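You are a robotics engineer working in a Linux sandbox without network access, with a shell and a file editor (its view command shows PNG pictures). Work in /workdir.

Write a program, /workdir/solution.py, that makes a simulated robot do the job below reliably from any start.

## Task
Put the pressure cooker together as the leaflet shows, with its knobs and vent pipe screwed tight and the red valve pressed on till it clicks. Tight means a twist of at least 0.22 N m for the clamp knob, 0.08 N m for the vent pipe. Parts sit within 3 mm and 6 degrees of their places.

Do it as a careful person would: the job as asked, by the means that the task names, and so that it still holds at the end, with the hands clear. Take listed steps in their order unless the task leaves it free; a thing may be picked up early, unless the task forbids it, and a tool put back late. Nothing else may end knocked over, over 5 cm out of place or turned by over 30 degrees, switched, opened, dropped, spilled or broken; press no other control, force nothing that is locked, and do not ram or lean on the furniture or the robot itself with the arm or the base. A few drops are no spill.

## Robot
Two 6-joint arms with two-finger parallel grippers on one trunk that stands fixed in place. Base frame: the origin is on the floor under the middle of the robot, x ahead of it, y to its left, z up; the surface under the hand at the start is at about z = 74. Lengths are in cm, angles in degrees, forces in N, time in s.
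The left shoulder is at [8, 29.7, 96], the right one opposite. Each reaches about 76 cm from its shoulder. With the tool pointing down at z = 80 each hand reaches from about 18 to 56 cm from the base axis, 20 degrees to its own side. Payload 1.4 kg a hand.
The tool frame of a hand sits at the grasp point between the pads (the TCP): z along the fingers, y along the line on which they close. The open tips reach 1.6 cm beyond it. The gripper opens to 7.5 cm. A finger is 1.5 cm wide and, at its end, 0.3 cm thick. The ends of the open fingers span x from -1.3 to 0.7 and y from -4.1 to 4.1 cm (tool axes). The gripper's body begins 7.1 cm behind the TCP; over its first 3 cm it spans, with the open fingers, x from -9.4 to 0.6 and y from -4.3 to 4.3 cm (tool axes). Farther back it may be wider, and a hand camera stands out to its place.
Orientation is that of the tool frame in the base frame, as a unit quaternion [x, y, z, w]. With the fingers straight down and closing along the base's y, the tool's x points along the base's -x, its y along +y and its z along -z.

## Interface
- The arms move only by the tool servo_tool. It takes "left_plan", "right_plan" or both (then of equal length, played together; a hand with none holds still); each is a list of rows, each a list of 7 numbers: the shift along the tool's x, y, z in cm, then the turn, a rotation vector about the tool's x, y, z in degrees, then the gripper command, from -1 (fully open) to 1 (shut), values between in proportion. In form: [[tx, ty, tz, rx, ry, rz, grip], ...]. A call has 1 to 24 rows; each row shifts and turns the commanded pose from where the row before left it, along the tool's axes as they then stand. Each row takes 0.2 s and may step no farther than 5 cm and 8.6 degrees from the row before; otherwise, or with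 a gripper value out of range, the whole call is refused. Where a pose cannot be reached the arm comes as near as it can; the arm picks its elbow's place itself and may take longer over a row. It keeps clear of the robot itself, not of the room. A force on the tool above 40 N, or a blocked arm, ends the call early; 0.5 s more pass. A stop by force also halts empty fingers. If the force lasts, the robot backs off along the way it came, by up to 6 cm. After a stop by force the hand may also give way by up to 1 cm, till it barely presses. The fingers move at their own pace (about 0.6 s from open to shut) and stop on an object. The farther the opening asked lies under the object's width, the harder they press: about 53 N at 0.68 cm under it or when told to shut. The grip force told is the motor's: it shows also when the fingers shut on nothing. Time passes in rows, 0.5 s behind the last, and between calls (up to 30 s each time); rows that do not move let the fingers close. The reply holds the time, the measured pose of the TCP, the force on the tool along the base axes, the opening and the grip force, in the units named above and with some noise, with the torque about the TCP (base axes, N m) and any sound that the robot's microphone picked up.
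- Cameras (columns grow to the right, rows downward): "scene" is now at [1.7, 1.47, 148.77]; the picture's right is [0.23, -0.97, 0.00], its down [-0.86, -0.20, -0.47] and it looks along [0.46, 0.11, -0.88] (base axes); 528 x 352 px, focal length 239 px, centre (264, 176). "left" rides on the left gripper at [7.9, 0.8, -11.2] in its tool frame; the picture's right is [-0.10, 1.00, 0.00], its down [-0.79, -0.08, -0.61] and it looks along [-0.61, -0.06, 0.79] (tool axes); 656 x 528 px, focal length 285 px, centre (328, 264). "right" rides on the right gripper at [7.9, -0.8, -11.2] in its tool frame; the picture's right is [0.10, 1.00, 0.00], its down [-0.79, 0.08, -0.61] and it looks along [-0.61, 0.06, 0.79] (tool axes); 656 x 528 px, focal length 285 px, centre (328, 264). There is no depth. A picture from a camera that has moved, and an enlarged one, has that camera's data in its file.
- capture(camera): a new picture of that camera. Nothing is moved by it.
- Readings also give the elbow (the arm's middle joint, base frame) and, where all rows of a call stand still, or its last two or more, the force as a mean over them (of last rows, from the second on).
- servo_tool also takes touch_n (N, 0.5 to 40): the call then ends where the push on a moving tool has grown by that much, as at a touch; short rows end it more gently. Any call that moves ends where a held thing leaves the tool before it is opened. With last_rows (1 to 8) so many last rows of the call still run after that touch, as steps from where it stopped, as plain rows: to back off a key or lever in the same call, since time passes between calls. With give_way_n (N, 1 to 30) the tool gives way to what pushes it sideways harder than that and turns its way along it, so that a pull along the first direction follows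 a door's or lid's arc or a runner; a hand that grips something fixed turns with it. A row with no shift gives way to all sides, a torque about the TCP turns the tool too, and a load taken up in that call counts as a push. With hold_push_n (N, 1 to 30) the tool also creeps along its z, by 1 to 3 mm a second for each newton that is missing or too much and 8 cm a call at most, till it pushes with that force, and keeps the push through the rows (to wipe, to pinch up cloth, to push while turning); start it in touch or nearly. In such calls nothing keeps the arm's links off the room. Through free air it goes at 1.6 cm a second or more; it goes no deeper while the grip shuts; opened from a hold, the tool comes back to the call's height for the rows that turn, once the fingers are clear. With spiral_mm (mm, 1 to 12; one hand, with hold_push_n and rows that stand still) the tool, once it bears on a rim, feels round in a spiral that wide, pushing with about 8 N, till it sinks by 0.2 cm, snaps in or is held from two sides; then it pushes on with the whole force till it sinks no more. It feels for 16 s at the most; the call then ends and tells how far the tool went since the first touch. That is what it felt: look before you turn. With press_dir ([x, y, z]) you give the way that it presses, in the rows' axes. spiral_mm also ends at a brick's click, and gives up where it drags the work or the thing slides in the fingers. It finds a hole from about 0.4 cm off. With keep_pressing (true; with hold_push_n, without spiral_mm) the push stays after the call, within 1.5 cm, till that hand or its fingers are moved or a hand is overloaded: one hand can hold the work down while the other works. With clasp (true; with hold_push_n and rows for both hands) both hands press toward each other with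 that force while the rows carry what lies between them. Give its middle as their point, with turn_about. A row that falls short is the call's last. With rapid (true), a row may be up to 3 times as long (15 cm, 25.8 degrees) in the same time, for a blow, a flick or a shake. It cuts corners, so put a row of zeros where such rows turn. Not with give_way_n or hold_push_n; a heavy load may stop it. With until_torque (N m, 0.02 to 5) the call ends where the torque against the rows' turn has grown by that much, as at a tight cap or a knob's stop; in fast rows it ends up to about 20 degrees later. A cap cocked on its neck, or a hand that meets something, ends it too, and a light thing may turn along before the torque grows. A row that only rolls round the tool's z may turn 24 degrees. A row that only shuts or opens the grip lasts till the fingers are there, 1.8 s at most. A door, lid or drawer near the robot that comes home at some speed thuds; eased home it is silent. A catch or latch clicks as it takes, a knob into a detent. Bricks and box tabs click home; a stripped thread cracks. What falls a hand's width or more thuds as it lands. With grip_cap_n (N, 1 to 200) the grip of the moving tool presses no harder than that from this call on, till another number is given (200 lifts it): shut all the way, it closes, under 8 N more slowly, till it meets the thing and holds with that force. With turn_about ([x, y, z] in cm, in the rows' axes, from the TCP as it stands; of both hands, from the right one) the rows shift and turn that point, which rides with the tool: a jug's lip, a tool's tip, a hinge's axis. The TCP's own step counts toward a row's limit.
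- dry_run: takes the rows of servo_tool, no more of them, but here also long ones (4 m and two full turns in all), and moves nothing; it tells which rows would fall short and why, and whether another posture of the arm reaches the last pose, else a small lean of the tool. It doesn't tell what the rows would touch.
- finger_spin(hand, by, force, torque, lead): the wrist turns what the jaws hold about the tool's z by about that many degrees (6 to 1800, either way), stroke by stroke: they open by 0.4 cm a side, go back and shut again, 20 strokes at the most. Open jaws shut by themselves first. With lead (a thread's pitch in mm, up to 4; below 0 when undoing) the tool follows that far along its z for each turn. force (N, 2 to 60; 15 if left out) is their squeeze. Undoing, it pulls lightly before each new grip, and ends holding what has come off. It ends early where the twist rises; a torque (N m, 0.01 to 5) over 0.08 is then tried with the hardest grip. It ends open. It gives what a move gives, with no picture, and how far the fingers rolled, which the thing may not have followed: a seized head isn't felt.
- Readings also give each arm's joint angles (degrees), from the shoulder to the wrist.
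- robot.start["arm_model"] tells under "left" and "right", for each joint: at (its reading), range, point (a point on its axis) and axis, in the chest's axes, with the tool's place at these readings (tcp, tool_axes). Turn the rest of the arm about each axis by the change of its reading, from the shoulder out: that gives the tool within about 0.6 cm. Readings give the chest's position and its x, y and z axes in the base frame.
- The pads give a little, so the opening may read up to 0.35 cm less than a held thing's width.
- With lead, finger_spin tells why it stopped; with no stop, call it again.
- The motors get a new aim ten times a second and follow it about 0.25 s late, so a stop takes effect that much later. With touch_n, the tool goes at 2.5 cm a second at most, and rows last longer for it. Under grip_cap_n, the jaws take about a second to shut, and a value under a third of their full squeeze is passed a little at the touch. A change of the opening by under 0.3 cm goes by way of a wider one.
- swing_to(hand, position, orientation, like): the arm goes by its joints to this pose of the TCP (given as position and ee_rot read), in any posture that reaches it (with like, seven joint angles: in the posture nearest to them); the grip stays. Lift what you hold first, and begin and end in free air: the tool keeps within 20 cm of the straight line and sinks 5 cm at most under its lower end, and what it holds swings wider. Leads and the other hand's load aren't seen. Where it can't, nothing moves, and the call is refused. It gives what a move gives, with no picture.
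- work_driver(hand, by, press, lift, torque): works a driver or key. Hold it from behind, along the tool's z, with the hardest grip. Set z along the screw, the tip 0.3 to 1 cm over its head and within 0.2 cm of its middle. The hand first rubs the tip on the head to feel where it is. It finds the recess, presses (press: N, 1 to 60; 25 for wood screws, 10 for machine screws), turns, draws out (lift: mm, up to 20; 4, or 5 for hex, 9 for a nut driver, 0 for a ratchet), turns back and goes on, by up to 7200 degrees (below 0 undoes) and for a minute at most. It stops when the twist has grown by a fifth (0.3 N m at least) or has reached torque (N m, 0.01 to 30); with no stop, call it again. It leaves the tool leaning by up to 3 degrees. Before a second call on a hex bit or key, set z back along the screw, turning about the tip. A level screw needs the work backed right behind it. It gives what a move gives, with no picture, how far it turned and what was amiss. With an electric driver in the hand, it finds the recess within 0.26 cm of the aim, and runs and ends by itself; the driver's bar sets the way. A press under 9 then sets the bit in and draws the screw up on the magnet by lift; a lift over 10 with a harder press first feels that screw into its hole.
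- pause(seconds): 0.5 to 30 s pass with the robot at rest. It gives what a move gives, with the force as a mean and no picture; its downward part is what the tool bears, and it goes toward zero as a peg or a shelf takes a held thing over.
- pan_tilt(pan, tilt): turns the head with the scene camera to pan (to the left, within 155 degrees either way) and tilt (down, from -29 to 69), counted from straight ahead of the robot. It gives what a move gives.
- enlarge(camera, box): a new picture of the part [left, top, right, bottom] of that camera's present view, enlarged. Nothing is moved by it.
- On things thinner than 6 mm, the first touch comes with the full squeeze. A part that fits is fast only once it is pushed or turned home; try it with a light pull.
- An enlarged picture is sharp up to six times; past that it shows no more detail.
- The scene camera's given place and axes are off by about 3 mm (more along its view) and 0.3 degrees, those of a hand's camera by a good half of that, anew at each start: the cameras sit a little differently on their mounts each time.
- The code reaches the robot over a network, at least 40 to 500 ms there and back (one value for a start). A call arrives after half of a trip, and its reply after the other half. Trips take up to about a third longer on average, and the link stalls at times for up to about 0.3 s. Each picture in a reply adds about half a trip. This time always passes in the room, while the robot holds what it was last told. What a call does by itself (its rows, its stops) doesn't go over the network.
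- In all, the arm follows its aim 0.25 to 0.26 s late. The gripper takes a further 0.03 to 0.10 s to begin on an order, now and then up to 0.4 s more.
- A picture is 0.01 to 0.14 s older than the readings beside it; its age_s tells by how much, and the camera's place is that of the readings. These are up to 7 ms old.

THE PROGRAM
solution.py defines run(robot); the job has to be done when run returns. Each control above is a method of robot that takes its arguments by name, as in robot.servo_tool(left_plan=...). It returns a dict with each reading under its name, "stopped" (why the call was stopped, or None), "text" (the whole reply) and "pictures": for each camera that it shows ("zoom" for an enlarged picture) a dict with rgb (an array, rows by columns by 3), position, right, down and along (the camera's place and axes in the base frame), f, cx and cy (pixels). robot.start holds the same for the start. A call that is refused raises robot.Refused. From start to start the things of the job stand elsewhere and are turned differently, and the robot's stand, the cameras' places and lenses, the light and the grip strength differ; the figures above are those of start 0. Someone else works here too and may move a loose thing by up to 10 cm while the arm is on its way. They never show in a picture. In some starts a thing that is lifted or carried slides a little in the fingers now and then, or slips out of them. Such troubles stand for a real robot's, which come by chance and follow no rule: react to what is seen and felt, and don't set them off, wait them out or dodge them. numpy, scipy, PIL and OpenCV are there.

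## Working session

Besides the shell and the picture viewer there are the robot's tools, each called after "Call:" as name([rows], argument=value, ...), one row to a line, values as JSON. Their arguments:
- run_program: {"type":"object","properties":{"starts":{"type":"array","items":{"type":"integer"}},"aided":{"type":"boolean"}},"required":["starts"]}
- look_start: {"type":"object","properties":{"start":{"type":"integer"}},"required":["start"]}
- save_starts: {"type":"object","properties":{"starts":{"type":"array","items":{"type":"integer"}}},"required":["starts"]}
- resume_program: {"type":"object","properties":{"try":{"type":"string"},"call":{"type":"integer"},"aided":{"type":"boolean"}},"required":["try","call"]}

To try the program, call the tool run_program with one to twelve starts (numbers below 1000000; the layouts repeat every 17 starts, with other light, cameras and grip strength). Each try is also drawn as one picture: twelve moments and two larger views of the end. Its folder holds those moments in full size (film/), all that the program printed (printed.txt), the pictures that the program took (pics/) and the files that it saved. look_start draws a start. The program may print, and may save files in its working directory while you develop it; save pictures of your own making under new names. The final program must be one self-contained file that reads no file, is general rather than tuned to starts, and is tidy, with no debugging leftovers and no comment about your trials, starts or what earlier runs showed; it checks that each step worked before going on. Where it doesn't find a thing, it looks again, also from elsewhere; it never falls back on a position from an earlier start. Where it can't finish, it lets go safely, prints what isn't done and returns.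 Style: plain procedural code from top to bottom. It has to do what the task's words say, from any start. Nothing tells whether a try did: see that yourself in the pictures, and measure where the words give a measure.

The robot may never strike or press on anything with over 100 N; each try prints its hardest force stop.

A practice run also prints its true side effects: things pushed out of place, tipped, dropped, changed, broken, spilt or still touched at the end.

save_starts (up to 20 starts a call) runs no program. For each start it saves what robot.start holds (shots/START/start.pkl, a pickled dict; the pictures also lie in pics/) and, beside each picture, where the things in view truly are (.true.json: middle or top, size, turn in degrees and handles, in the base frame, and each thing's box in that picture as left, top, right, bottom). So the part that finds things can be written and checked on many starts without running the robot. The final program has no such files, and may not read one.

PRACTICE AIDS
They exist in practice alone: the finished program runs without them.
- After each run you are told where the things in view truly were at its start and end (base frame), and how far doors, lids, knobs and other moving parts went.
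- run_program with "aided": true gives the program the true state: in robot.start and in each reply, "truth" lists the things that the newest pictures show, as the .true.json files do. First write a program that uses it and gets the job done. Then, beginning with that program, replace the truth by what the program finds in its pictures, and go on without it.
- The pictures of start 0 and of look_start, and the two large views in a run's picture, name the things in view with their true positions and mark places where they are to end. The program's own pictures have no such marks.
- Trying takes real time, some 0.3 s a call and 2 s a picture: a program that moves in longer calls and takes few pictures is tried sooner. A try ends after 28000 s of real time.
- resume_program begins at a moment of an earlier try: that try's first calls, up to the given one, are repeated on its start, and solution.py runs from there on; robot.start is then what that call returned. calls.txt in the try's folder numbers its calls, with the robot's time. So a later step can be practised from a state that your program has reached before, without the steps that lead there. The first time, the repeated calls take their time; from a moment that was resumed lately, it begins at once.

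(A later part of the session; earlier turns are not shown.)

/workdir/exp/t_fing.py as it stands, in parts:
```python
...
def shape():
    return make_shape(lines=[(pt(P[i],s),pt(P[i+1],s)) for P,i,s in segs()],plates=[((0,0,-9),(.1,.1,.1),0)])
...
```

```bash
cd /workdir; python3 - <<'E'
import cv2,numpy as np,glob
d='runs/035_start691/looks/'
ims=[cv2.imread(d+n) for n in ('0194_survey.jpg','0198_right.jpg','0239_right.jpg')]
W=max(i.shape[1] for i in ims)
cv2.imwrite('/tmp/m.png',np.vstack([np.pad(i,((0,0),(0,W-i.shape[1]),(0,0))) for i in ims]))
E
sed -n '200,$p' runs/035_start691/log.txt | grep -v "resync\|travel\|CHECK" | cut -c1-230 | head -50
```

```text
[270 448s] plan right knob right 0.09 0.44 lean 45.0 yaw -51 to 83 best there 0.47
[270 448s] plan right knob left 0.0 0.0 lean 0.0 yaw -51 to -180 best there 0.46
[270 448s] set_aside knob right 0.57 from tilt 85 to [32.88 -3.72 75.23] tilt 10 yaw 112 tool [ 44.67 -21.31 122.66] [-34.2   22.85 108.47]
[275 475s] look FAIL 12 hand [ 0.18 -0.12 -0.01] [-0.57 -0.22  0.32] board:0.86/150 pot:0.80/88 lid:0.62/80 knob:0.85/6 knob:0.58/260(1.37) vent:0.45/33 valve:0.81/12 weight:0.85/28 pot (47.91, 8.18, 0.2)
[275 475s] Trying again: the knob is not where it was
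[283 488s] cand [34.59 -5.58] knob 42 0.86/101 tilt 179 margin 13 | weight 26 0.75/86 tilt 160 margin 2
[283 488s] SURVEY board:46.0,6.0,75.2 pot:47.9,8.2,75.2y0 right knob:34.3,-5.6,77.8/179 vent pipe:27.4,13.8,74.0 valve:27.4,44.8,74.0 weight:29.2,25.1,75.2
[283 488s] plan right knob right 0.0 0.0 lean 0.0 yaw -44 to -180 best there 0.47
[283 488s] plan right knob left 0.0 0.0 lean 0.0 yaw -44 to -180 best there 0.46
[283 488s] set_aside knob right -1.01 from tilt 179 to [31.82 -5.15 77.  ] tilt 95 yaw 153 tool [-53.19  13.87 143.09] [ 17.65 -42.62  42.62]
[288 521s] look OK 4 hand [ 0.08 -0.02  0.05] [ 0.11 -0.96  0.29] board:0.84/64 pot:0.78/119 lid:0.74/83 knob:0.82/289(0.20) pot (47.93, 8.13, 0.7)
[291 524s] look OK 12 hand [ 0.12 -0.02 -0.02] [ 0.03 -0.09 -0.02] board:0.84/50 knob:0.83/336 pot
[294 529s] look OK 2 hand [ 0.   -0.01 -0.04] [-0.03 -0.01 -0.01] board:0.81/37 knob:0.86/91 pot
[296 532s] picked knob gap 3.48
[298 532s] look OK 2 hand [ 0.05 -0.   -0.01] [ 0.01 -0.1   0.01] board:0.83/55 knob:0.84/289 pot
[298 532s] hold [-0.45  0.06  0.6 ] lean 141.1
[301 538s] look OK 2 hand [-0.12 -0.22 -0.05] [-0.25  1.26  0.25] board:0.66/129 pot:0.83/92 knob:0.81/329(0.29) vent:0.81/38 valve:0.78/16 weight:0.85/32 pot (47.93, 8.13, 0.7)
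[311 551s] SURVEY board:46.0,6.0,75.2 pot:47.9,8.1,75.2y1 right knob:32.1,-4.6,76.9/90 vent pipe:27.4,13.8,74.0 valve:27.4,44.8,74.0 weight:29.2,25.1,75.2
[311 551s] plan right knob right 0.0 0.0 lean 0.0 yaw 45 to -179 best there 0.47
[311 551s] plan right knob left 0.0 0.0 lean 0.0 yaw 45 to -179 best there 0.46
[311 551s] set_aside knob right 0.04 from tilt 90 to [32.02 -4.94 75.91] tilt 55 yaw -135 tool [ 3.96 -9.47 45.3 ] [ 17.65 -42.62  42.62]
[315 576s] look OK 3 hand [-0.28  0.03  0.14] [0.21 0.26 0.35] board:0.86/115 pot:0.78/10 knob:0.81/284(0.46) vent:0.85/39 valve:0.77/10 weight:0.78/28 pot (47.86, 8.15, 0.7)
[318 579s] look OK 2 hand [-0.01  0.03  0.03] [-0.08 -0.02 -0.04] board:0.86/116 knob:0.81/299 vent:0.85/44 valve:0.85/18 weight:0.85/24 pot
[320 581s] look OK 2 hand [-0.02  0.    0.01] [-0.08  0.1  -0.24] board:0.87/87 knob:0.86/93 vent:0.85/46 valve:0.85/19 weight:0.85/21 pot
[322 584s] picked knob gap 3.45
[324 584s] look OK 2 hand [-0.02 -0.02 -0.06] [-0.07  0.18  0.1 ] board:0.86/117 knob:0.81/251 vent:0.83/43 valve:0.84/18 weight:0.85/23 pot
[324 584s] hold [0.89 0.02 1.24] lean 102.3
[327 587s] look OK 2 hand [ 0.08 -0.01 -0.02] [-0.22  0.11 -0.02] board:0.67/134 pot:0.83/114 knob:0.79/286(0.12) vent:0.83/38 valve:0.82/16 weight:0.84/33 pot (47.86, 8.15, 0.7)
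[337 599s] SURVEY board:46.0,6.0,75.2 pot:47.9,8.1,75.2y1 right knob:31.4,-5.1,77.0/96 vent pipe:27.4,13.8,74.0 valve:27.4,44.8,74.0 weight:29.2,25.1,75.2
[337 599s] plan right knob right 0.0 0.0 lean 0.0 yaw 44 to -179 best there 0.47
[337 599s] plan right knob left 0.0 0.0 lean 0.0 yaw 44 to -179 best there 0.46
[337 599s] set_aside knob right 0.04 from tilt 96 to [32.02 -4.94 75.91] tilt 55 yaw -135 tool [ 1.67 -4.15 43.85] [ 17.65 -42.62  42.62]
[341 633s] look FAIL 12 hand [-0.05  0.05  0.03] [0.15 0.08 0.27] board:0.87/118 knob:0.40/289(0.30) vent:0.84/39 valve:0.85/9 pot (47.86, 8.15, 0.7)
[341 633s] Trying again: the knob is not where it was
[347 644s] SURVEY board:46.0,6.0,75.2 pot:47.9,8.1,75.2y1 right knob:31.4,-5.1,77.0/96 vent pipe:27.4,13.8,74.0 valve:27.4,44.8,74.0 weight:29.2,25.1,75.2
[347 644s] plan right knob right 0.0 0.0 lean 0.0 yaw 44 to -179 best there 0.47
[347 644s] plan right knob left 0.0 0.0 lean 0.0 yaw 44 to -179 best there 0.46
[347 644s] set_aside knob left -0.02 from tilt 96 to [32.16 -2.9  75.91] tilt 55 yaw 128 tool [ 1.67 -4.15 43.85] [-20.59 -41.74 -49.7 ]
[352 671s] look FAIL 12 hand [-0.07 -0.35  0.35] [-0.21  0.14 -0.09] board:0.85/147 knob:0.50/259(0.65) vent:0.86/43 valve:0.83/21 weight:0.82/46 pot (47.86, 8.15, 0.7)
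[352 671s] Trying again: the knob is not where it was
[359 685s] SURVEY board:46.0,6.0,75.2 pot:47.9,8.1,75.2y1 right knob:31.4,-5.1,77.0/96 vent pipe:27.4,13.8,74.0 valve:27.4,44.8,74.0 weight:29.2,25.1,75.2
[359 685s] plan right knob right 0.0 0.0 lean 0.0 yaw 44 to -179 best there 0.47
[359 685s] plan right knob left 0.0 0.0 lean 0.0 yaw 44 to -179 best there 0.46
[359 685s] set_aside knob right -0.08 from tilt 96 to [32.02 -4.94 75.91] tilt 55 yaw -135 tool [ 1.67 -4.15 43.85] [ 17.65 -42.62  42.62]
[363 714s] look FAIL 12 hand [-0.07  0.14 -0.03] [ 0.05 -0.07  0.18] board:0.86/118 knob:0.41/289(0.24) vent:0.86/40 valve:0.80/10 pot (47.86, 8.15, 0.7)
[363 714s] Trying again: the knob is not where it was
[366 726s] FINAL [] real 1269 cpu 321 {'servo_tool': (190, 585.8), 'pan_tilt': (1, 1.5), 'capture': (63, 101.2), 'enlarge': (113, 134.0)}
```

View /tmp/m.png

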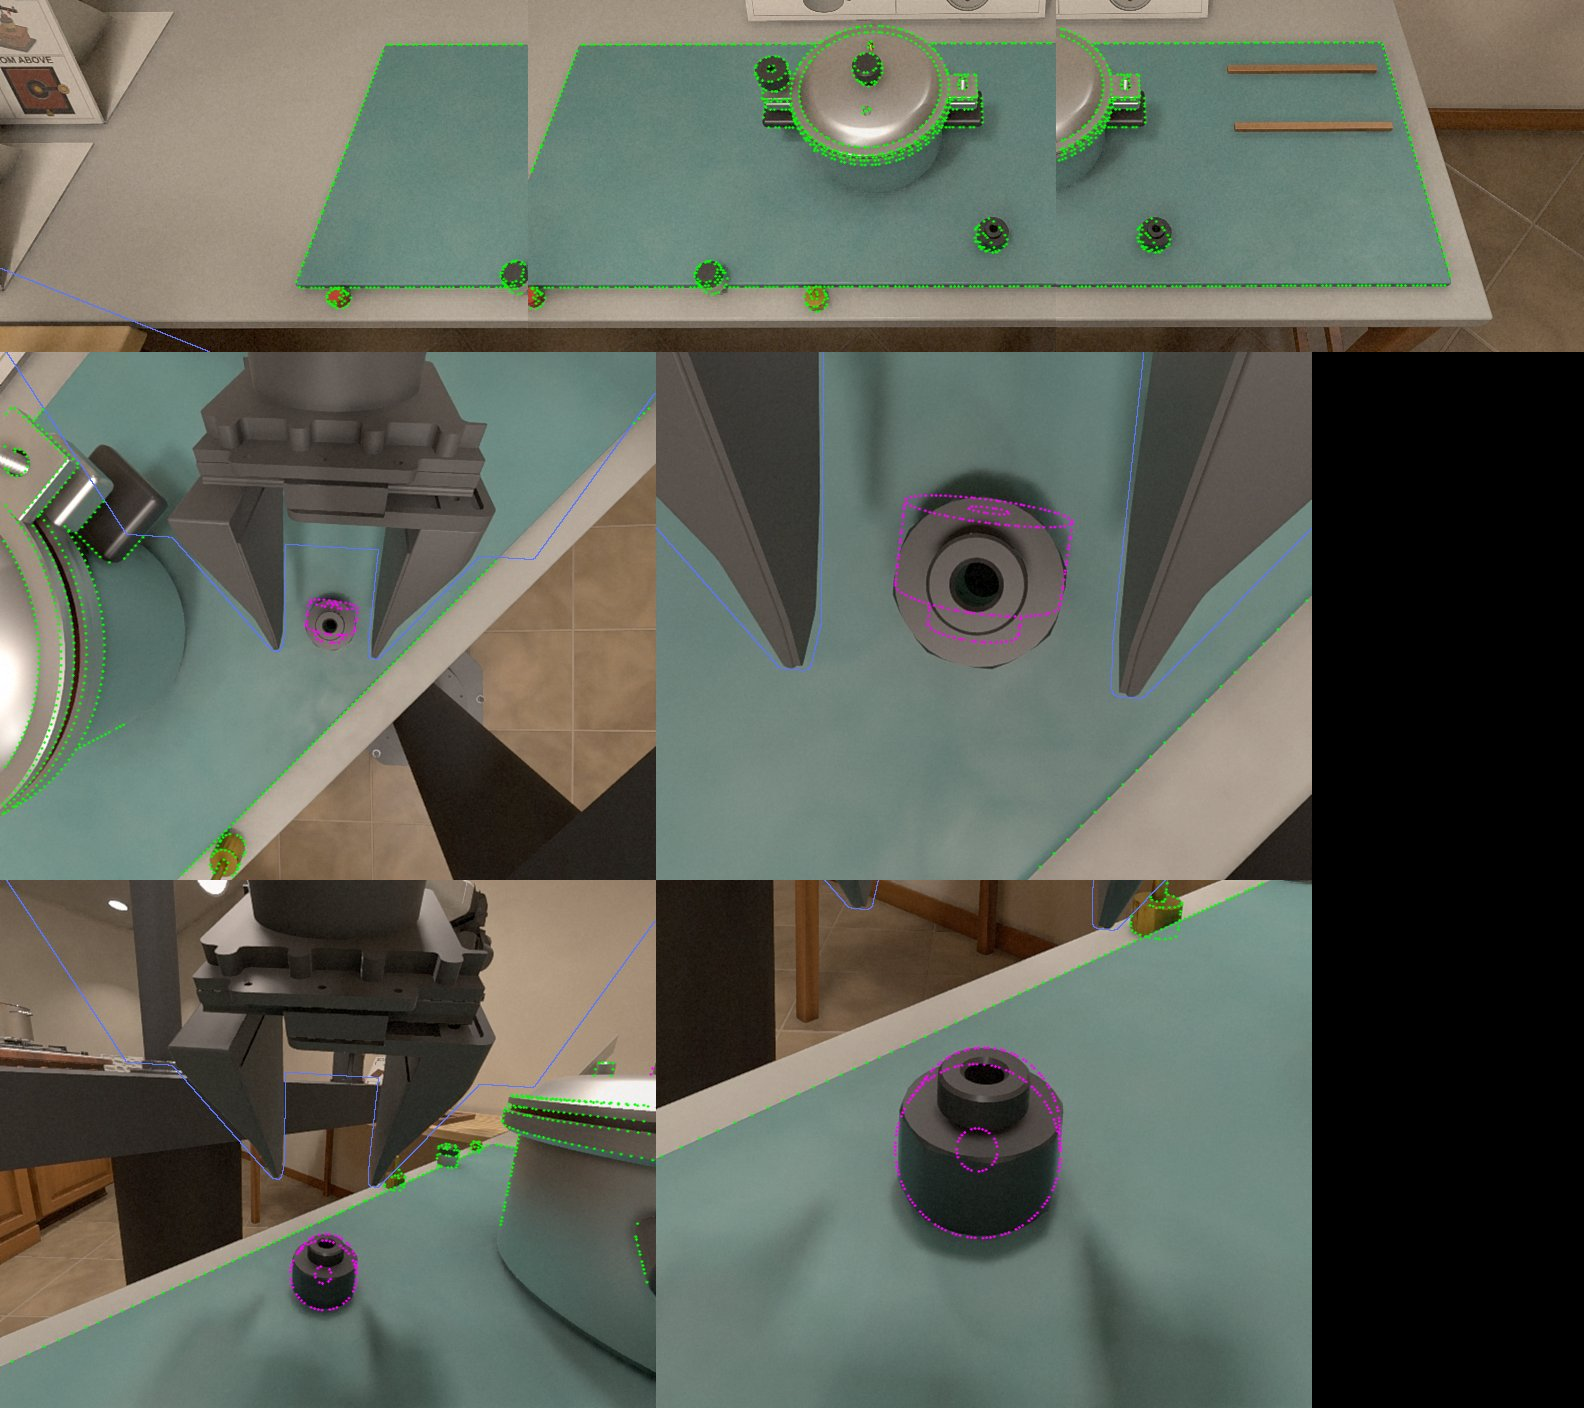

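```bash
cd /workdir
ls runs/035_start691/pics | grep png | tr '\n' ' '; echo; python3 - <<'E'
import glob,re,numpy as np
S={}
for f in glob.glob('/workdir/runs/03[35]_*/log.txt'):
    L=open(f).read().splitlines()
    for i,l in enumerate(L):
        m=re.search(r'picked (knob|vent|valve|weight)',l)
        if m:
            looks=[x for x in L[max(0,i-9):i] if ' look ' in x][-3:]
            sc=[max([(int(n),float(s)) for s,n in re.findall(m[1]+r':([\d.]+)/(\d+)',x)])[1] for x in looks]
            S.setdefault(m[1],[]).append(sc)
for k,v in S.items():
    v=np.array(v); print(k,len(v),np.sort(v[:,0])[:6],np.median(v[:,0]),np.sort(v[:,1])[:4],np.sort(v[:,2])[:4])
E
grep -h -B14 -A3 "Trying again" runs/035_start686/log.txt | grep -v "resync" | cut -c1-250
```

```text
000_left.png 000_right.png 000_scene.png 005_scene.png 006_zoom.png 007_zoom.png 008_zoom.png 009_zoom.png 010_zoom.png 011_zoom.png 012_zoom.png 013_zoom.png 015_zoom.png 016_zoom.png 017_zoom.png 018_zoom.png 021_left.png 025_right.png 027_zoom.png 028_zoom.png 029_zoom.png 035_left.png 037_left.png 040_left.png 043_left.png 046_left.png 047_zoom.png 049_left.png 050_zoom.png 053_left.png 054_zoom.png 057_left.png 058_zoom.png 063_left.png 064_zoom.png 069_zoom.png 070_zoom.png 071_zoom.png 075_right.png 077_right.png 079_right.png 083_right.png 086_right.png 087_zoom.png 092_right.png 093_zoom.png 097_right.png 098_zoom.png 102_right.png 103_zoom.png 110_zoom.png 111_zoom.png 112_zoom.png 116_left.png 118_left.png 121_left.png 125_left.png 127_left.png 128_zoom.png 133_left.png 134_zoom.png 137_left.png 138_zoom.png 140_left.png 141_zoom.png 146_left.png 147_zoom.png 152_zoom.png 153_zoom.png 154_zoom.png 158_left.png 159_zoom.png 162_left.png 163_zoom.png 165_left.png 169_left.png 170_zoom.png 172_left.png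 173_zoom.png 174_zoom.png 177_left.png 178_zoom.png 179_zoom.png 183_left.png 184_zoom.png 185_zoom.png 190_zoom.png 191_zoom.png 192_zoom.png 196_left.png 197_zoom.png 199_left.png 200_zoom.png 202_left.png 205_left.png 206_zoom.png 210_left.png 211_zoom.png 221_zoom.png 222_zoom.png 223_zoom.png 226_right.png 227_zoom.png 232_zoom.png 233_zoom.png 234_zoom.png 238_right.png 239_zoom.png 243_zoom.png 244_zoom.png 245_zoom.png 249_right.png 250_zoom.png 255_zoom.png 256_zoom.png 257_zoom.png 260_right.png 261_zoom.png 266_zoom.png 267_zoom.png 268_zoom.png 273_right.png 274_zoom.png 280_zoom.png 281_zoom.png 282_zoom.png 287_right.png 288_zoom.png 293_zoom.png 294_zoom.png 295_zoom.png 300_right.png 301_zoom.png 306_zoom.png 307_zoom.png 308_zoom.png 313_right.png 314_zoom.png 319_zoom.png 320_zoom.png 321_zoom.png 322_zoom.png 327_right.png 328_zoom.png 330_right.png 331_zoom.png 334_right.png 337_right.png 338_zoom.png 340_right.png 341_zoom.png 350_zoom.png 351_zoom.png 352_zoom.png 356_right.png 357_zoom.png 359_right.png 360_zoom.png 362_right.png 365_right.png 366_zoom.png 368_right.png 369_zoom.png 377_zoom.png 378_zoom.png 379_zoom.png 383_right.png 384_zoom.png 388_zoom.png 389_zoom.png 390_zoom.png 395_left.png 396_zoom.png 401_zoom.png 402_zoom.png 403_zoom.png 407_right.png 408_zoom.png 412_scene.png 
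knob 60 [0.75 0.75 0.76 0.76 0.77 0.77] 0.82 [0.74 0.74 0.76 0.76] [0.77 0.78 0.8  0.8 ]
vent 39 [0.67 0.68 0.71 0.71 0.71 0.72] 0.79 [0.69 0.7  0.71 0.72] [0.68 0.72 0.73 0.73]
valve 32 [0.65 0.66 0.66 0.67 0.68 0.68] 0.73 [0.64 0.66 0.69 0.7 ] [0.79 0.8  0.81 0.81]
[750 1258s] DONE valve pressed on
[752 1263s] travel [ 11.99  55.02 100.98] via 0 lack 0.0
[756 1268s] SURVEY board:46.0,6.7,75.2 pot:48.8,9.1,75.3y-12 weight:27.6,15.2,74.0
[756 1268s] === CHECKPOINT 756
[756 1268s] plan weight left 0.0 0.0 lean 0.0 yaw -23 to 101 best there 0.78
[756 1268s] plan weight right 0.69 0.0 lean 0.0 yaw 172 to 101 best there 0.7
[756 1268s] set_aside weight right 0.89 from tilt 0 to [33.   -4.33 75.2 ] tilt 0 yaw -128 tool [  0.15  -0.   172.49] [ 0.  0. 45.]
[757 1281s] travel [27.71 15.2  81.37] via 91 lack 0.0
[761 1291s] look OK 3 hand [ 0.04  0.01 -0.02] [-0.04 -0.03 -0.05] board:0.85/115 weight:0.75/441(0.20) pot (48.82, 9.08, -12.0)
[764 1294s] look OK 2 hand [ 0.15  0.01 -0.03] [-0.04  0.03 -0.  ] board:0.85/105 weight:0.75/443 pot
[765 1296s] call 2 [27.77 15.04 77.69] F [ 0.9 -0.3  0.1] T [0.   0.01 0.02] gap 4.15  [" out of reach,ow 2 (row 2: the arm would meet the robot's body; short by 1.2 cm and 0.0 degrees)"]
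[766 1296s] look OK 2 hand [ 0.05  0.01 -0.02] [-0.02  0.02 -0.01] board:0.85/77 weight:0.80/96 pot
[767 1298s] call 2 [27.79 15.04 77.67] F [ 0.4 -0.2  0.5] T [-0.04  0.    0.01] gap 4.15  [" out of reach,ow 1 (row 1: the arm would meet the robot's body; short by 0.9 cm and 0.0 degrees)"]
[767 1298s] Trying again: the hand does not get to the weight
[769 1300s] travel [ 11.99 -54.98 100.98] via 91 lack 0.0
[774 1310s] SURVEY board:46.0,6.7,75.2 pot:48.8,9.1,75.3y-12 weight:27.5,15.0,73.9
--
[796 1354s] travel [ 11.99  55.02 100.98] via 91 lack 0.0
[801 1361s] SURVEY board:46.0,6.7,75.2 pot:48.8,9.1,75.3y-12 weight:33.0,-4.6,75.2
[801 1361s] === CHECKPOINT 801
[801 1361s] plan weight left 0.91 0.78 lean 30.0 yaw -53 to -27 best there 0.78
[802 1366s] travel [32.73 -4.21 82.63] via 91 lack 0.0
[806 1374s] look OK 2 hand [ 0.09 -0.1   0.03] [ 0.18 -0.16 -0.16] board:0.78/112 pot:0.74/126(0.17) lid:0.82/81(0.17) knob:0.83/27 weight:0.82/337(0.13) pot (48.66, 9.16, -11.4)
[809 1378s] look OK 2 hand [0.02 0.18 0.05] [-0.06  0.06  0.25] board:0.76/119 pot:0.82/97 weight:0.82/334(0.16) pot (48.66, 9.16, -11.4)
[813 1382s] look OK 2 hand [-0.17 -0.   -0.07] [-0.07  0.17 -0.13] board:0.80/88 weight:0.80/84 pot
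[815 1385s] picked weight gap 2.67
[817 1385s] look OK 2 hand [ 0.   -0.02 -0.02] [ 0.16 -0.01 -0.03] board:0.79/119 pot:0.81/100 weight:0.81/237 pot (48.66, 9.16, -11.4)
[817 1385s] hold [-0.45 -0.24  2.29] lean 30.0
[817 1385s] travel [52.65  8.2  95.13] via 97 lack 0.0
[818 1389s] call 13 [44.03  1.11 97.19] F [ 1.5 -1.4  0.3] T [0.03 0.04 0.01] gap 0.0 stopped in row 11 (left hand): the held thing left the tool; the commanded  
[818 1389s] Trying again: the left arm was stopped in row 11 (left hand): the held thing left the tool
[820 1391s] travel [ 11.99  55.02 100.98] via 0 lack 0.0
[826 1398s] cand [33.6  -5.13] knob 8 0.57/65 tilt 84 margin 1 | weight 37 0.83/99 tilt 0 margin 22Traceback (most recent call last):
  File "<stdin>", line 12, in <module>
ValueError: setting an array element with a sequence. The requested array has an inhomogeneous shape after 1 dimensions. The detected shape was (33,) + inhomogeneous part.
```

```bash
cd /workdir; sed -n '/DONE left knob tried again/,/DONE vent pipe put on/p' runs/035_start694/log.txt | grep -v "resync\|travel\|CHECK" | sed 's/board:[0-9./]* //; s/knob:[0-9./()]* //g' | cut -c1-200 | head -100
```

```text
[600 1034s] DONE left knob tried again
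[606 1041s] SURVEY board:60.2,-0.1,75.2 pot:51.2,4.7,75.2y-24 vent pipe:52.3,46.0,74.0 valve:51.3,37.9,75.2 weight:43.4,23.4,75.2
[606 1041s] plan vent pipe left 0.77 0.11 lean 35.0 yaw 67 to -39 best there 0.11
[610 1049s] look OK 3 hand [ 0.05 -0.16 -0.1 ] [-0.21 -0.02 -0.38] vent:0.80/239 valve:0.79/136 pot
[614 1052s] look OK 3 hand [ 0.01 -0.05 -0.04] [-0.26 -0.   -0.08] vent:0.78/246(0.11) valve:0.78/152 pot
[617 1056s] look OK 2 hand [ 0.01 -0.06 -0.05] [-0.02  0.12 -0.19] vent:0.73/66 valve:0.82/122 pot
[619 1059s] picked vent gap 2.3
[621 1059s] look OK 2 hand [-0.03 -0.06 -0.1 ] [-0.05  0.06 -0.04] vent:0.84/206(0.19) valve:0.81/124 pot
[621 1059s] hold [-0.17 -0.43  1.75] lean 34.5
[625 1066s] look OK 2 hand [ 0.   -0.02 -0.07] [ 0.17  0.04 -0.02] pot:0.81/164 lid:0.80/873 vent:0.86/181(0.12) pot (51.13, 4.65, -24.1)
[625 1066s] line_up vent pipe 1.7000000000000002 miss [-0.47  0.33  1.13] [ 0.48 -0.06  0.  ]
[630 1071s] look OK 2 hand [ 0.04 -0.08  0.11] [-0.15 -0.27 -0.05] pot:0.79/160 lid:0.79/864 vent:0.84/173(0.14) pot (51.12, 4.65, -24.1)
[630 1071s] line_up vent pipe 1.7000000000000002 miss [ 0.11 -0.1   0.11] [-0.04 -0.34 -0.  ]
[635 1075s] look OK 2 hand [-0.04 -0.03 -0.05] [ 0.06  0.08 -0.15] pot:0.79/162 lid:0.79/860 vent:0.86/169 pot (51.13, 4.64, -24.1)
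[635 1075s] line_up vent pipe 1.7000000000000002 miss [ 0.02 -0.05 -0.07] [0.17 0.34 0.  ]
[636 1080s] call 4 [54.79  2.92 90.23] F [-2.8  1.5 -1.7] T [ 0.03  0.01 -0.01] gap 2.28 stopped in row 4 (left hand): the force on the tool changed by as much as w 
[637 1081s] call 3 [54.77  2.98 90.1 ] F [-1.8  1.5 -1.5] T [0.02 0.01 0.  ] gap 2.28 stopped in row 3 (left hand): the force on the tool changed by as much as w 
[637 1081s] lowered vent pipe [0.05 1.15 0.29] [-1.8  1.5 -1.5]
[641 1082s] look OK 2 hand [ 0.04  0.04 -0.08] [ 0.01  0.13 -0.07] pot:0.80/160 lid:0.79/852 vent:0.86/184(0.12) pot (51.12, 4.65, -24.1)
[641 1082s] line_up vent pipe 1.7000000000000002 miss [ 0.04 -0.03  0.45] [0.08 0.23 0.  ]
[647 1088s] look OK 2 hand [ 0.01 -0.01 -0.03] [ 0.03 -0.11  0.08] pot:0.79/165 lid:0.80/859 vent:0.86/158 pot (51.13, 4.64, -24.0)
[647 1088s] line_up vent pipe 1.7000000000000002 miss [-0.02  0.01 -0.18] [0.15 0.05 0.  ]
[648 1092s] call 4 [54.98  2.94 90.16] F [-2.5  1.5 -1.6] T [ 0.   -0.01  0.  ] gap 2.28 stopped in row 4 (left hand): the force on the tool changed by as much as w 
[649 1093s] call 3 [54.92  2.91 90.11] F [-2.1  1.5 -0.2] T [ 0.02  0.01 -0.04] gap 2.28 stopped in row 3 (left hand): the force on the tool changed by as much as w 
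[649 1093s] lowered vent pipe [0.17 1.15 0.72] [-2.1  1.5 -0.2]
[653 1094s] look OK 2 hand [-0.1  -0.05 -0.09] [ 0.03  0.24 -0.14] pot:0.80/157 lid:0.79/848 vent:0.85/181(0.16) pot (51.12, 4.65, -24.0)
[653 1094s] line_up vent pipe 1.7000000000000002 miss [ 0.07 -0.08  0.24] [-0.4  -0.52 -0.  ]
[657 1098s] look OK 2 hand [ 0.03 -0.08  0.11] [-0.08 -0.22  0.03] pot:0.79/159 lid:0.79/863 vent:0.85/169(0.13) pot (51.12, 4.65, -24.0)
[657 1098s] line_up vent pipe 1.7000000000000002 miss [ 0.01 -0.03  0.13] [-0.3  -0.38 -0.  ]
[658 1103s] call 5 [54.68  2.98 90.04] F [-2.1  1.7 -0.4] T [ 0.    0.   -0.01] gap 2.28 stopped in row 5 (left hand): the force on the tool changed by as much as w 
[659 1104s] call 3 [54.66  3.03 90.01] F [ 0.5 -0.4 -0.3] T [ 0.01  0.01 -0.05] gap 2.28 stopped in row 3 (left hand): the force on the tool changed by as much as w 
[659 1104s] lowered vent pipe [0.13 1.05 0.34] [ 0.5 -0.4 -0.3]
[663 1105s] look OK 2 hand [ 0.03  0.04 -0.  ] [ 0.09  0.01 -0.  ] pot:0.80/157 lid:0.79/841 vent:0.84/180 pot (51.12, 4.65, -24.1)
[663 1105s] line_up vent pipe 1.7000000000000002 miss [ 0.08 -0.02  0.4 ] [-0.47 -0.53 -0.  ]
[667 1109s] look OK 2 hand [0.05 0.01 0.03] [-0.11 -0.1   0.08] pot:0.79/160 lid:0.79/868 vent:0.85/168 pot (51.12, 4.64, -24.1)
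[667 1109s] line_up vent pipe 1.7000000000000002 miss [ 0.08 -0.02  0.03] [-0.26 -0.14 -0.  ]
[668 1113s] call 4 [54.8   2.96 90.1 ] F [-2.4  1.7 -0.7] T [ 0.   -0.03  0.  ] gap 2.28 stopped in row 4 (left hand): the force on the tool changed by as much as w 
[669 1114s] call 3 [54.76  2.98 90.07] F [-2.7  1.  -0.7] T [-0.04  0.03 -0.03] gap 2.28 stopped in row 3 (left hand): the force on the tool changed by as much as w 
[669 1114s] lowered vent pipe [0.04 1.09 0.21] [-2.7  1.  -0.7]
[673 1115s] look OK 2 hand [-0.01 -0.   -0.04] [ 0.02  0.09 -0.01] pot:0.79/159 lid:0.79/850 vent:0.85/180 pot (51.12, 4.65, -24.0)
[673 1115s] Trying again: the vent pipe does not go on
[682 1134s] SURVEY board:60.2,-0.1,75.2 pot:51.1,4.6,75.3y-24 vent pipe:52.1,45.7,74.1 valve:51.3,37.9,75.3 weight:43.4,23.4,75.2
[682 1134s] plan vent pipe left 0.77 0.11 lean 35.0 yaw 75 to -40 best there 0.11
[686 1141s] look OK 5 hand [ 0.04 -0.12 -0.06] [ 0.07 -0.   -0.45] vent:0.78/242(0.11) valve:0.80/96(0.13) pot
[690 1144s] look OK 2 hand [-0.01 -0.02 -0.  ] [-0.46 -0.2  -0.05] vent:0.76/249 valve:0.80/124 pot
[692 1147s] look OK 2 hand [0.03 0.02 0.06] [-0.26 -0.05 -0.26] vent:0.73/66 valve:0.84/125 pot
[694 1150s] picked vent gap 2.25
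[696 1150s] look OK 2 hand [-0.05 -0.03 -0.1 ] [ 0.06 -0.12 -0.14] vent:0.84/208(0.11) valve:0.82/127 pot
[696 1150s] hold [-0.13 -0.47  1.92] lean 34.8
[700 1156s] look OK 2 hand [ 0.04  0.09 -0.12] [0.32 0.14 0.61] pot:0.81/165 lid:0.79/888 vent:0.84/185(0.17) pot (51.12, 4.65, -24.0)
[700 1156s] line_up vent pipe 1.7000000000000002 miss [-0.39  0.18  1.09] [0.8 0.7 0. ]
[704 1159s] look OK 2 hand [-0.06 -0.04  0.03] [0.12 0.16 0.11] pot:0.78/160 lid:0.74/872 vent:0.85/169 pot (51.07, 4.67, -23.9)
[704 1159s] line_up vent pipe 1.7000000000000002 miss [-0.12  0.02  0.1 ] [0.19 0.1  0.  ]
[711 1165s] look OK 2 hand [ 0.03 -0.05  0.02] [ 0.06 -0.04 -0.08] pot:0.80/162 lid:0.80/856 vent:0.85/162 pot (51.12, 4.65, -24.0)
[711 1165s] line_up vent pipe 1.7000000000000002 miss [-0.1   0.02 -0.16] [0.33 0.01 0.  ]
[712 1169s] call 4 [54.71  3.06 90.21] F [-1.7  1.1  0.6] T [ 0.03 -0.02  0.04] gap 2.25 stopped in row 4 (left hand): the force on the tool changed by as much as w 
[713 1171s] call 3 [54.66  3.05 90.12] F [-2.2  1.4  1.3] T [0.03 0.01 0.02] gap 2.25 stopped in row 3 (left hand): the force on the tool changed by as much as w 
[713 1171s] lowered vent pipe [0.13 0.95 0.36] [-2.2  1.4  1.3]
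[717 1172s] look OK 2 hand [0.05 0.06 0.03] [-0.07 -0.09  0.15] pot:0.80/159 lid:0.79/849 vent:0.85/185 pot (51.12, 4.65, -24.0)
[717 1172s] line_up vent pipe 1.7000000000000002 miss [ 0.15 -0.04  0.34] [ 0.04 -0.39 -0.  ]
[722 1176s] look OK 2 hand [0.01 0.   0.02] [ 0.06 -0.    0.04] pot:0.79/159 lid:0.79/866 vent:0.85/174 pot (51.12, 4.64, -24.0)
[722 1176s] line_up vent pipe 1.7000000000000002 miss [ 0.08 -0.03 -0.03] [ 0.13 -0.18 -0.  ]
[723 1180s] call 4 [54.84  3.07 90.32] F [-2.6  0.7 -0.6] T [ 0.   -0.03  0.  ] gap 2.25 stopped in row 4 (left hand): the force on the tool changed by as much as w 
[724 1181s] call 3 [54.74  3.01 90.25] F [-2.5  1.3 -0.9] T [-0.01  0.01  0.01] gap 2.25 stopped in row 3 (left hand): the force on the tool changed by as much as w 
[724 1181s] lowered vent pipe [0.05 1.09 0.39] [-2.5  1.3 -0.9]
[728 1182s] look OK 2 hand [-0.02 -0.01 -0.07] [0.04 0.04 0.08] pot:0.80/159 lid:0.78/874 vent:0.85/184 pot (51.12, 4.65, -24.0)
[728 1182s] line_up vent pipe 1.7000000000000002 miss [ 0.07 -0.01  0.18] [0.18 0.17 0.  ]
[732 1185s] look OK 2 hand [0.03 0.04 0.05] [ 0.04 -0.    0.05] pot:0.79/159 lid:0.79/869 vent:0.85/172 pot (51.12, 4.64, -24.0)
[732 1185s] line_up vent pipe 1.7000000000000002 miss [-0.01  0.03 -0.01] [0.19 0.29 0.  ]
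[733 1190s] call 4 [55.09  2.97 90.32] F [-2.1  1.3 -0.4] T [-0.03  0.    0.02] gap 2.25 stopped in row 4 (left hand): the force on the tool changed by as much as w 
[734 1191s] call 3 [55.04  2.95 90.34] F [ 0.9 -1.1  1.9] T [0.01 0.   0.01] gap 2.25 stopped in row 3 (left hand): the force on the tool changed by as much as w 
[734 1191s] lowered vent pipe [0.29 1.19 0.88] [ 0.9 -1.1  1.9]
[738 1192s] look OK 2 hand [-0.01 -0.01 -0.03] [0.07 0.01 0.03] pot:0.80/161 lid:0.79/845 vent:0.85/183 pot (51.12, 4.65, -24.0)
[738 1192s] line_up vent pipe 1.7000000000000002 miss [ 0.25 -0.14  0.35] [-0.3 -0.7 -0. ]
[743 1196s] look OK 2 hand [0.03 0.01 0.07] [-0.05 -0.05  0.11] pot:0.80/160 lid:0.79/859 vent:0.86/170 pot (51.12, 4.64, -24.0)
[743 1196s] line_up vent pipe 1.7000000000000002 miss [-0.04  0.03  0.02] [-0.04 -0.16 -0.  ]
[744 1200s] call 4 [54.67  3.03 90.2 ] F [-2.1  0.6 -1. ] T [ 0.03  0.06 -0.01] gap 2.25 stopped in row 4 (left hand): the force on the tool changed by as much as w 
[745 1201s] call 3 [54.61  2.99 90.08] F [-1.7  1.2 -0.6] T [0.03 0.01 0.02] gap 2.25 stopped in row 3 (left hand): the force on the tool changed by as much as w 
[745 1201s] lowered vent pipe [0.19 0.92 0.28] [-1.7  1.2 -0.6]
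[749 1202s] look OK 2 hand [-0.    0.02 -0.  ] [ 0.03 -0.02  0.05] pot:0.80/161 lid:0.79/885 vent:0.85/180 pot (51.12, 4.64, -24.0)
[749 1202s] Trying again: the vent pipe does not go on
[758 1220s] SURVEY board:60.2,-0.1,75.2 pot:51.1,4.6,75.3y-24 vent pipe:52.2,45.6,74.1 valve:51.2,37.9,75.4 weight:43.4,23.4,75.2
[758 1220s] plan vent pipe left 0.77 0.11 lean 35.0 yaw 75 to -40 best there 0.11
[762 1228s] look OK 2 hand [0.03 0.03 0.02] [ 0.05 -0.06 -0.1 ] vent:0.81/243(0.24) valve:0.80/102 pot
[765 1231s] look OK 2 hand [ 0.06 -0.03  0.08] [ 0.27 -0.07 -0.02] vent:0.77/251 valve:0.82/116 pot
[768 1235s] look OK 2 hand [-0.02 -0.05 -0.06] [-0.68 -0.04 -0.2 ] vent:0.72/67(0.11) valve:0.83/124 pot
[770 1238s] picked vent gap 2.25
[772 1238s] look OK 2 hand [-0.08  0.02 -0.05] [ 0.17 -0.08 -0.12] vent:0.84/204 valve:0.82/130 pot
[772 1238s] hold [-0.14 -0.48  1.78] lean 34.5
[776 1245s] look OK 2 hand [-0.08 -0.02 -0.17] [0.3  0.39 0.46] pot:0.81/164 lid:0.79/886 vent:0.84/181(0.20) pot (51.11, 4.64, -24.0)
[776 1245s] line_up vent pipe 1.7000000000000002 miss [-0.36  0.25  1.2 ] [0.76 0.44 0.  ]
[783 1251s] look OK 2 hand [0.07 0.05 0.09] [-0.01 -0.15  0.08] pot:0.80/158 lid:0.79/871 vent:0.85/170(0.13) pot (51.11, 4.64, -24.0)
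[783 1251s] line_up vent pipe 1.7000000000000002 miss [0.02 0.05 0.04] [ 0.01 -0.25 -0.  ]
[784 1256s] call 4 [54.7   3.01 90.06] F [-2.5  1.  -1.2] T [-0.01  0.04 -0.02] gap 2.25 stopped in row 4 (left hand): the force on the tool changed by as much as w 
[785 1257s] call 3 [54.67  2.94 90.06] F [-2.7  1.2 -0.7] T [ 0.03  0.01 -0.02] gap 2.25 stopped in row 3 (left hand): the force on the tool changed by as much as w 
[785 1257s] lowered vent pipe [0.14 1.03 0.36] [-2.7  1.2 -0.7]
[789 1258s] look OK 2 hand [0.06 0.06 0.08] [-0.08 -0.09  0.16] pot:0.80/163 lid:0.78/859 vent:0.86/180(0.11) pot (51.12, 4.64, -24.0)
[789 1258s] line_up vent pipe 1.7000000000000002 miss [ 0.18 -0.14  0.59] [-0.21  0.06 -0.  ]
[793 1261s] look OK 2 hand [-0.01 -0.02 -0.02] [ 0.01  0.08 -0.08] pot:0.80/161 lid:0.79/872 vent:0.84/171 pot (51.11, 4.64, -24.0)
[793 1261s] line_up vent pipe 1.7000000000000002 miss [ 0.03 -0.06 -0.  ] [-0.09  0.31  0.  ]
```

```bash
cd /workdir; sed -n '/DONE left knob tried again/,/DONE vent pipe put on/p' runs/035_start694/log.txt | grep -v "resync\|travel\|CHECK\|look OK" | cut -c1-150 | tail -32; for f in runs/03[35]_*/log.txt; do echo -n "${f:5:12} "; grep "lowered vent" $f | sed 's/.*pipe \[\([^]]*\)\].*/(\1)/' | tr -s ' ' | tr '\n' ' ' | cut -c1-170 | tr '\n' ' '; grep "line_up vent" -A1 $f | grep -o "call [0-9]* \[[^]]*\]" | head -1; echo; done | grep -v '^$'
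```

```text
[724 1181s] call 3 [54.74  3.01 90.25] F [-2.5  1.3 -0.9] T [-0.01  0.01  0.01] gap 2.25 stopped in row 3 (left hand): the force on the tool changed b
[724 1181s] lowered vent pipe [0.05 1.09 0.39] [-2.5  1.3 -0.9]
[728 1182s] line_up vent pipe 1.7000000000000002 miss [ 0.07 -0.01  0.18] [0.18 0.17 0.  ]
[732 1185s] line_up vent pipe 1.7000000000000002 miss [-0.01  0.03 -0.01] [0.19 0.29 0.  ]
[733 1190s] call 4 [55.09  2.97 90.32] F [-2.1  1.3 -0.4] T [-0.03  0.    0.02] gap 2.25 stopped in row 4 (left hand): the force on the tool changed b
[734 1191s] call 3 [55.04  2.95 90.34] F [ 0.9 -1.1  1.9] T [0.01 0.   0.01] gap 2.25 stopped in row 3 (left hand): the force on the tool changed by a
[734 1191s] lowered vent pipe [0.29 1.19 0.88] [ 0.9 -1.1  1.9]
[738 1192s] line_up vent pipe 1.7000000000000002 miss [ 0.25 -0.14  0.35] [-0.3 -0.7 -0. ]
[743 1196s] line_up vent pipe 1.7000000000000002 miss [-0.04  0.03  0.02] [-0.04 -0.16 -0.  ]
[744 1200s] call 4 [54.67  3.03 90.2 ] F [-2.1  0.6 -1. ] T [ 0.03  0.06 -0.01] gap 2.25 stopped in row 4 (left hand): the force on the tool changed b
[745 1201s] call 3 [54.61  2.99 90.08] F [-1.7  1.2 -0.6] T [0.03 0.01 0.02] gap 2.25 stopped in row 3 (left hand): the force on the tool changed by a
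[745 1201s] lowered vent pipe [0.19 0.92 0.28] [-1.7  1.2 -0.6]
[749 1202s] Trying again: the vent pipe does not go on
[758 1220s] SURVEY board:60.2,-0.1,75.2 pot:51.1,4.6,75.3y-24 vent pipe:52.2,45.6,74.1 valve:51.2,37.9,75.4 weight:43.4,23.4,75.2
[758 1220s] plan vent pipe left 0.77 0.11 lean 35.0 yaw 75 to -40 best there 0.11
[770 1238s] picked vent gap 2.25
[772 1238s] hold [-0.14 -0.48  1.78] lean 34.5
[776 1245s] line_up vent pipe 1.7000000000000002 miss [-0.36  0.25  1.2 ] [0.76 0.44 0.  ]
[783 1251s] line_up vent pipe 1.7000000000000002 miss [0.02 0.05 0.04] [ 0.01 -0.25 -0.  ]
[784 1256s] call 4 [54.7   3.01 90.06] F [-2.5  1.  -1.2] T [-0.01  0.04 -0.02] gap 2.25 stopped in row 4 (left hand): the force on the tool changed b
[785 1257s] call 3 [54.67  2.94 90.06] F [-2.7  1.2 -0.7] T [ 0.03  0.01 -0.02] gap 2.25 stopped in row 3 (left hand): the force on the tool changed b
[785 1257s] lowered vent pipe [0.14 1.03 0.36] [-2.7  1.2 -0.7]
[789 1258s] line_up vent pipe 1.7000000000000002 miss [ 0.18 -0.14  0.59] [-0.21  0.06 -0.  ]
[793 1261s] line_up vent pipe 1.7000000000000002 miss [ 0.03 -0.06 -0.  ] [-0.09  0.31  0.  ]
[794 1266s] call 4 [54.96  2.95 90.25] F [-1.9  1.1 -0.8] T [-0.02 -0.01 -0.01] gap 2.25 stopped in row 4 (left hand): the force on the tool changed b
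[795 1267s] call 3 [54.94  2.94 90.23] F [1. 0. 4.] T [0.   0.06 0.04] gap 2.25 stopped in row 3 (left hand): the force on the tool changed by as much
[795 1267s] lowered vent pipe [0.19 1.2  0.36] [1. 0. 4.]
[799 1268s] line_up vent pipe 1.7000000000000002 miss [ 0.14 -0.11  0.48] [-0.25  0.09 -0.  ]
[804 1272s] line_up vent pipe 1.7000000000000002 miss [-0.03 -0.02 -0.17] [-0.14  0.11  0.  ]
[805 1277s] lowered vent pipe [0.18 0.38 0.09] [ 1.4 -1.2  3.7]
[810 1279s] mounted vent pipe True [0.01 0.38 2.89] True
[810 1279s] DONE vent pipe put on
033_start510 (0.21 1.14 0.37) (0.14 0.42 0.16)  call 4 [52.76  5.29 90.45]
033_start511 (0.16 0.44 0.34)  
033_start513 (0.1 0.48 0.34)  
033_start516 (0.13 0.4 0.22)  
033_start517 (0.22 0.38 0.64)  call 4 [56.77  3.9  89.38]
033_start520 (0.12 0.38 0.21)  
033_start521 (0.12 0.38 0.23)  
033_start522 (0.14 0.44 0.07)  
033_start523 (0.09 0.46 0.23)  
033_start524 (0.14 0.39 0.57)  
033_start526 (0.05 0.28 0.45)  
033_start534 (0.19 0.36 0.47)  call 4 [55.56  2.37 89.31]
035_start682 (0.15 1.31 0.64) (0.18 0.4 0.37)  call 5 [52.6   5.17 90.44]
035_start684 (0.11 0.37 0.25)  call 4 [52.97  6.79 89.67]
035_start685 (0.13 1.2 0.88) (0.16 0.37 0.08)  call 4 [51.24  4.81 90.28]
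035_start686 (0.12 0.39 0.23)  
035_start687 (0.38 1.17 1.28) (0.36 1.1 1.08) (0.27 1.19 0.98) (0.31 1.11 0.6 ) (0.03 1.08 0.29) (0.09 1.12 0.12) (0.14 0.75 0.59)  call 4 [56.78  2.94 90.03]
035_start688 (0.14 0.41 0.63)  call 4 [48.87  2.98 89.66]
035_start689 (0.19 1.16 0.42) (0.13 0.41 0.36)  
035_start690 (0.11 0.49 0.24)  call 4 [50.77  3.12 89.84]
035_start691 
035_start692 (0.11 0.37 0.17)  
035_start694 (0.05 1.15 0.29) (0.17 1.15 0.72) (0.13 1.05 0.34) (0.04 1.09 0.21) (0.13 0.95 0.36) (0.05 1.09 0.39) (0.29 1.19 0.88) (0.19 0.92 0.28) (0.14 1.03 0.36) (0.19 1.2 0.36) ( call 4 [54.79  2.92 90.23]
035_start695 (0.13 0.29 0.59)  
```

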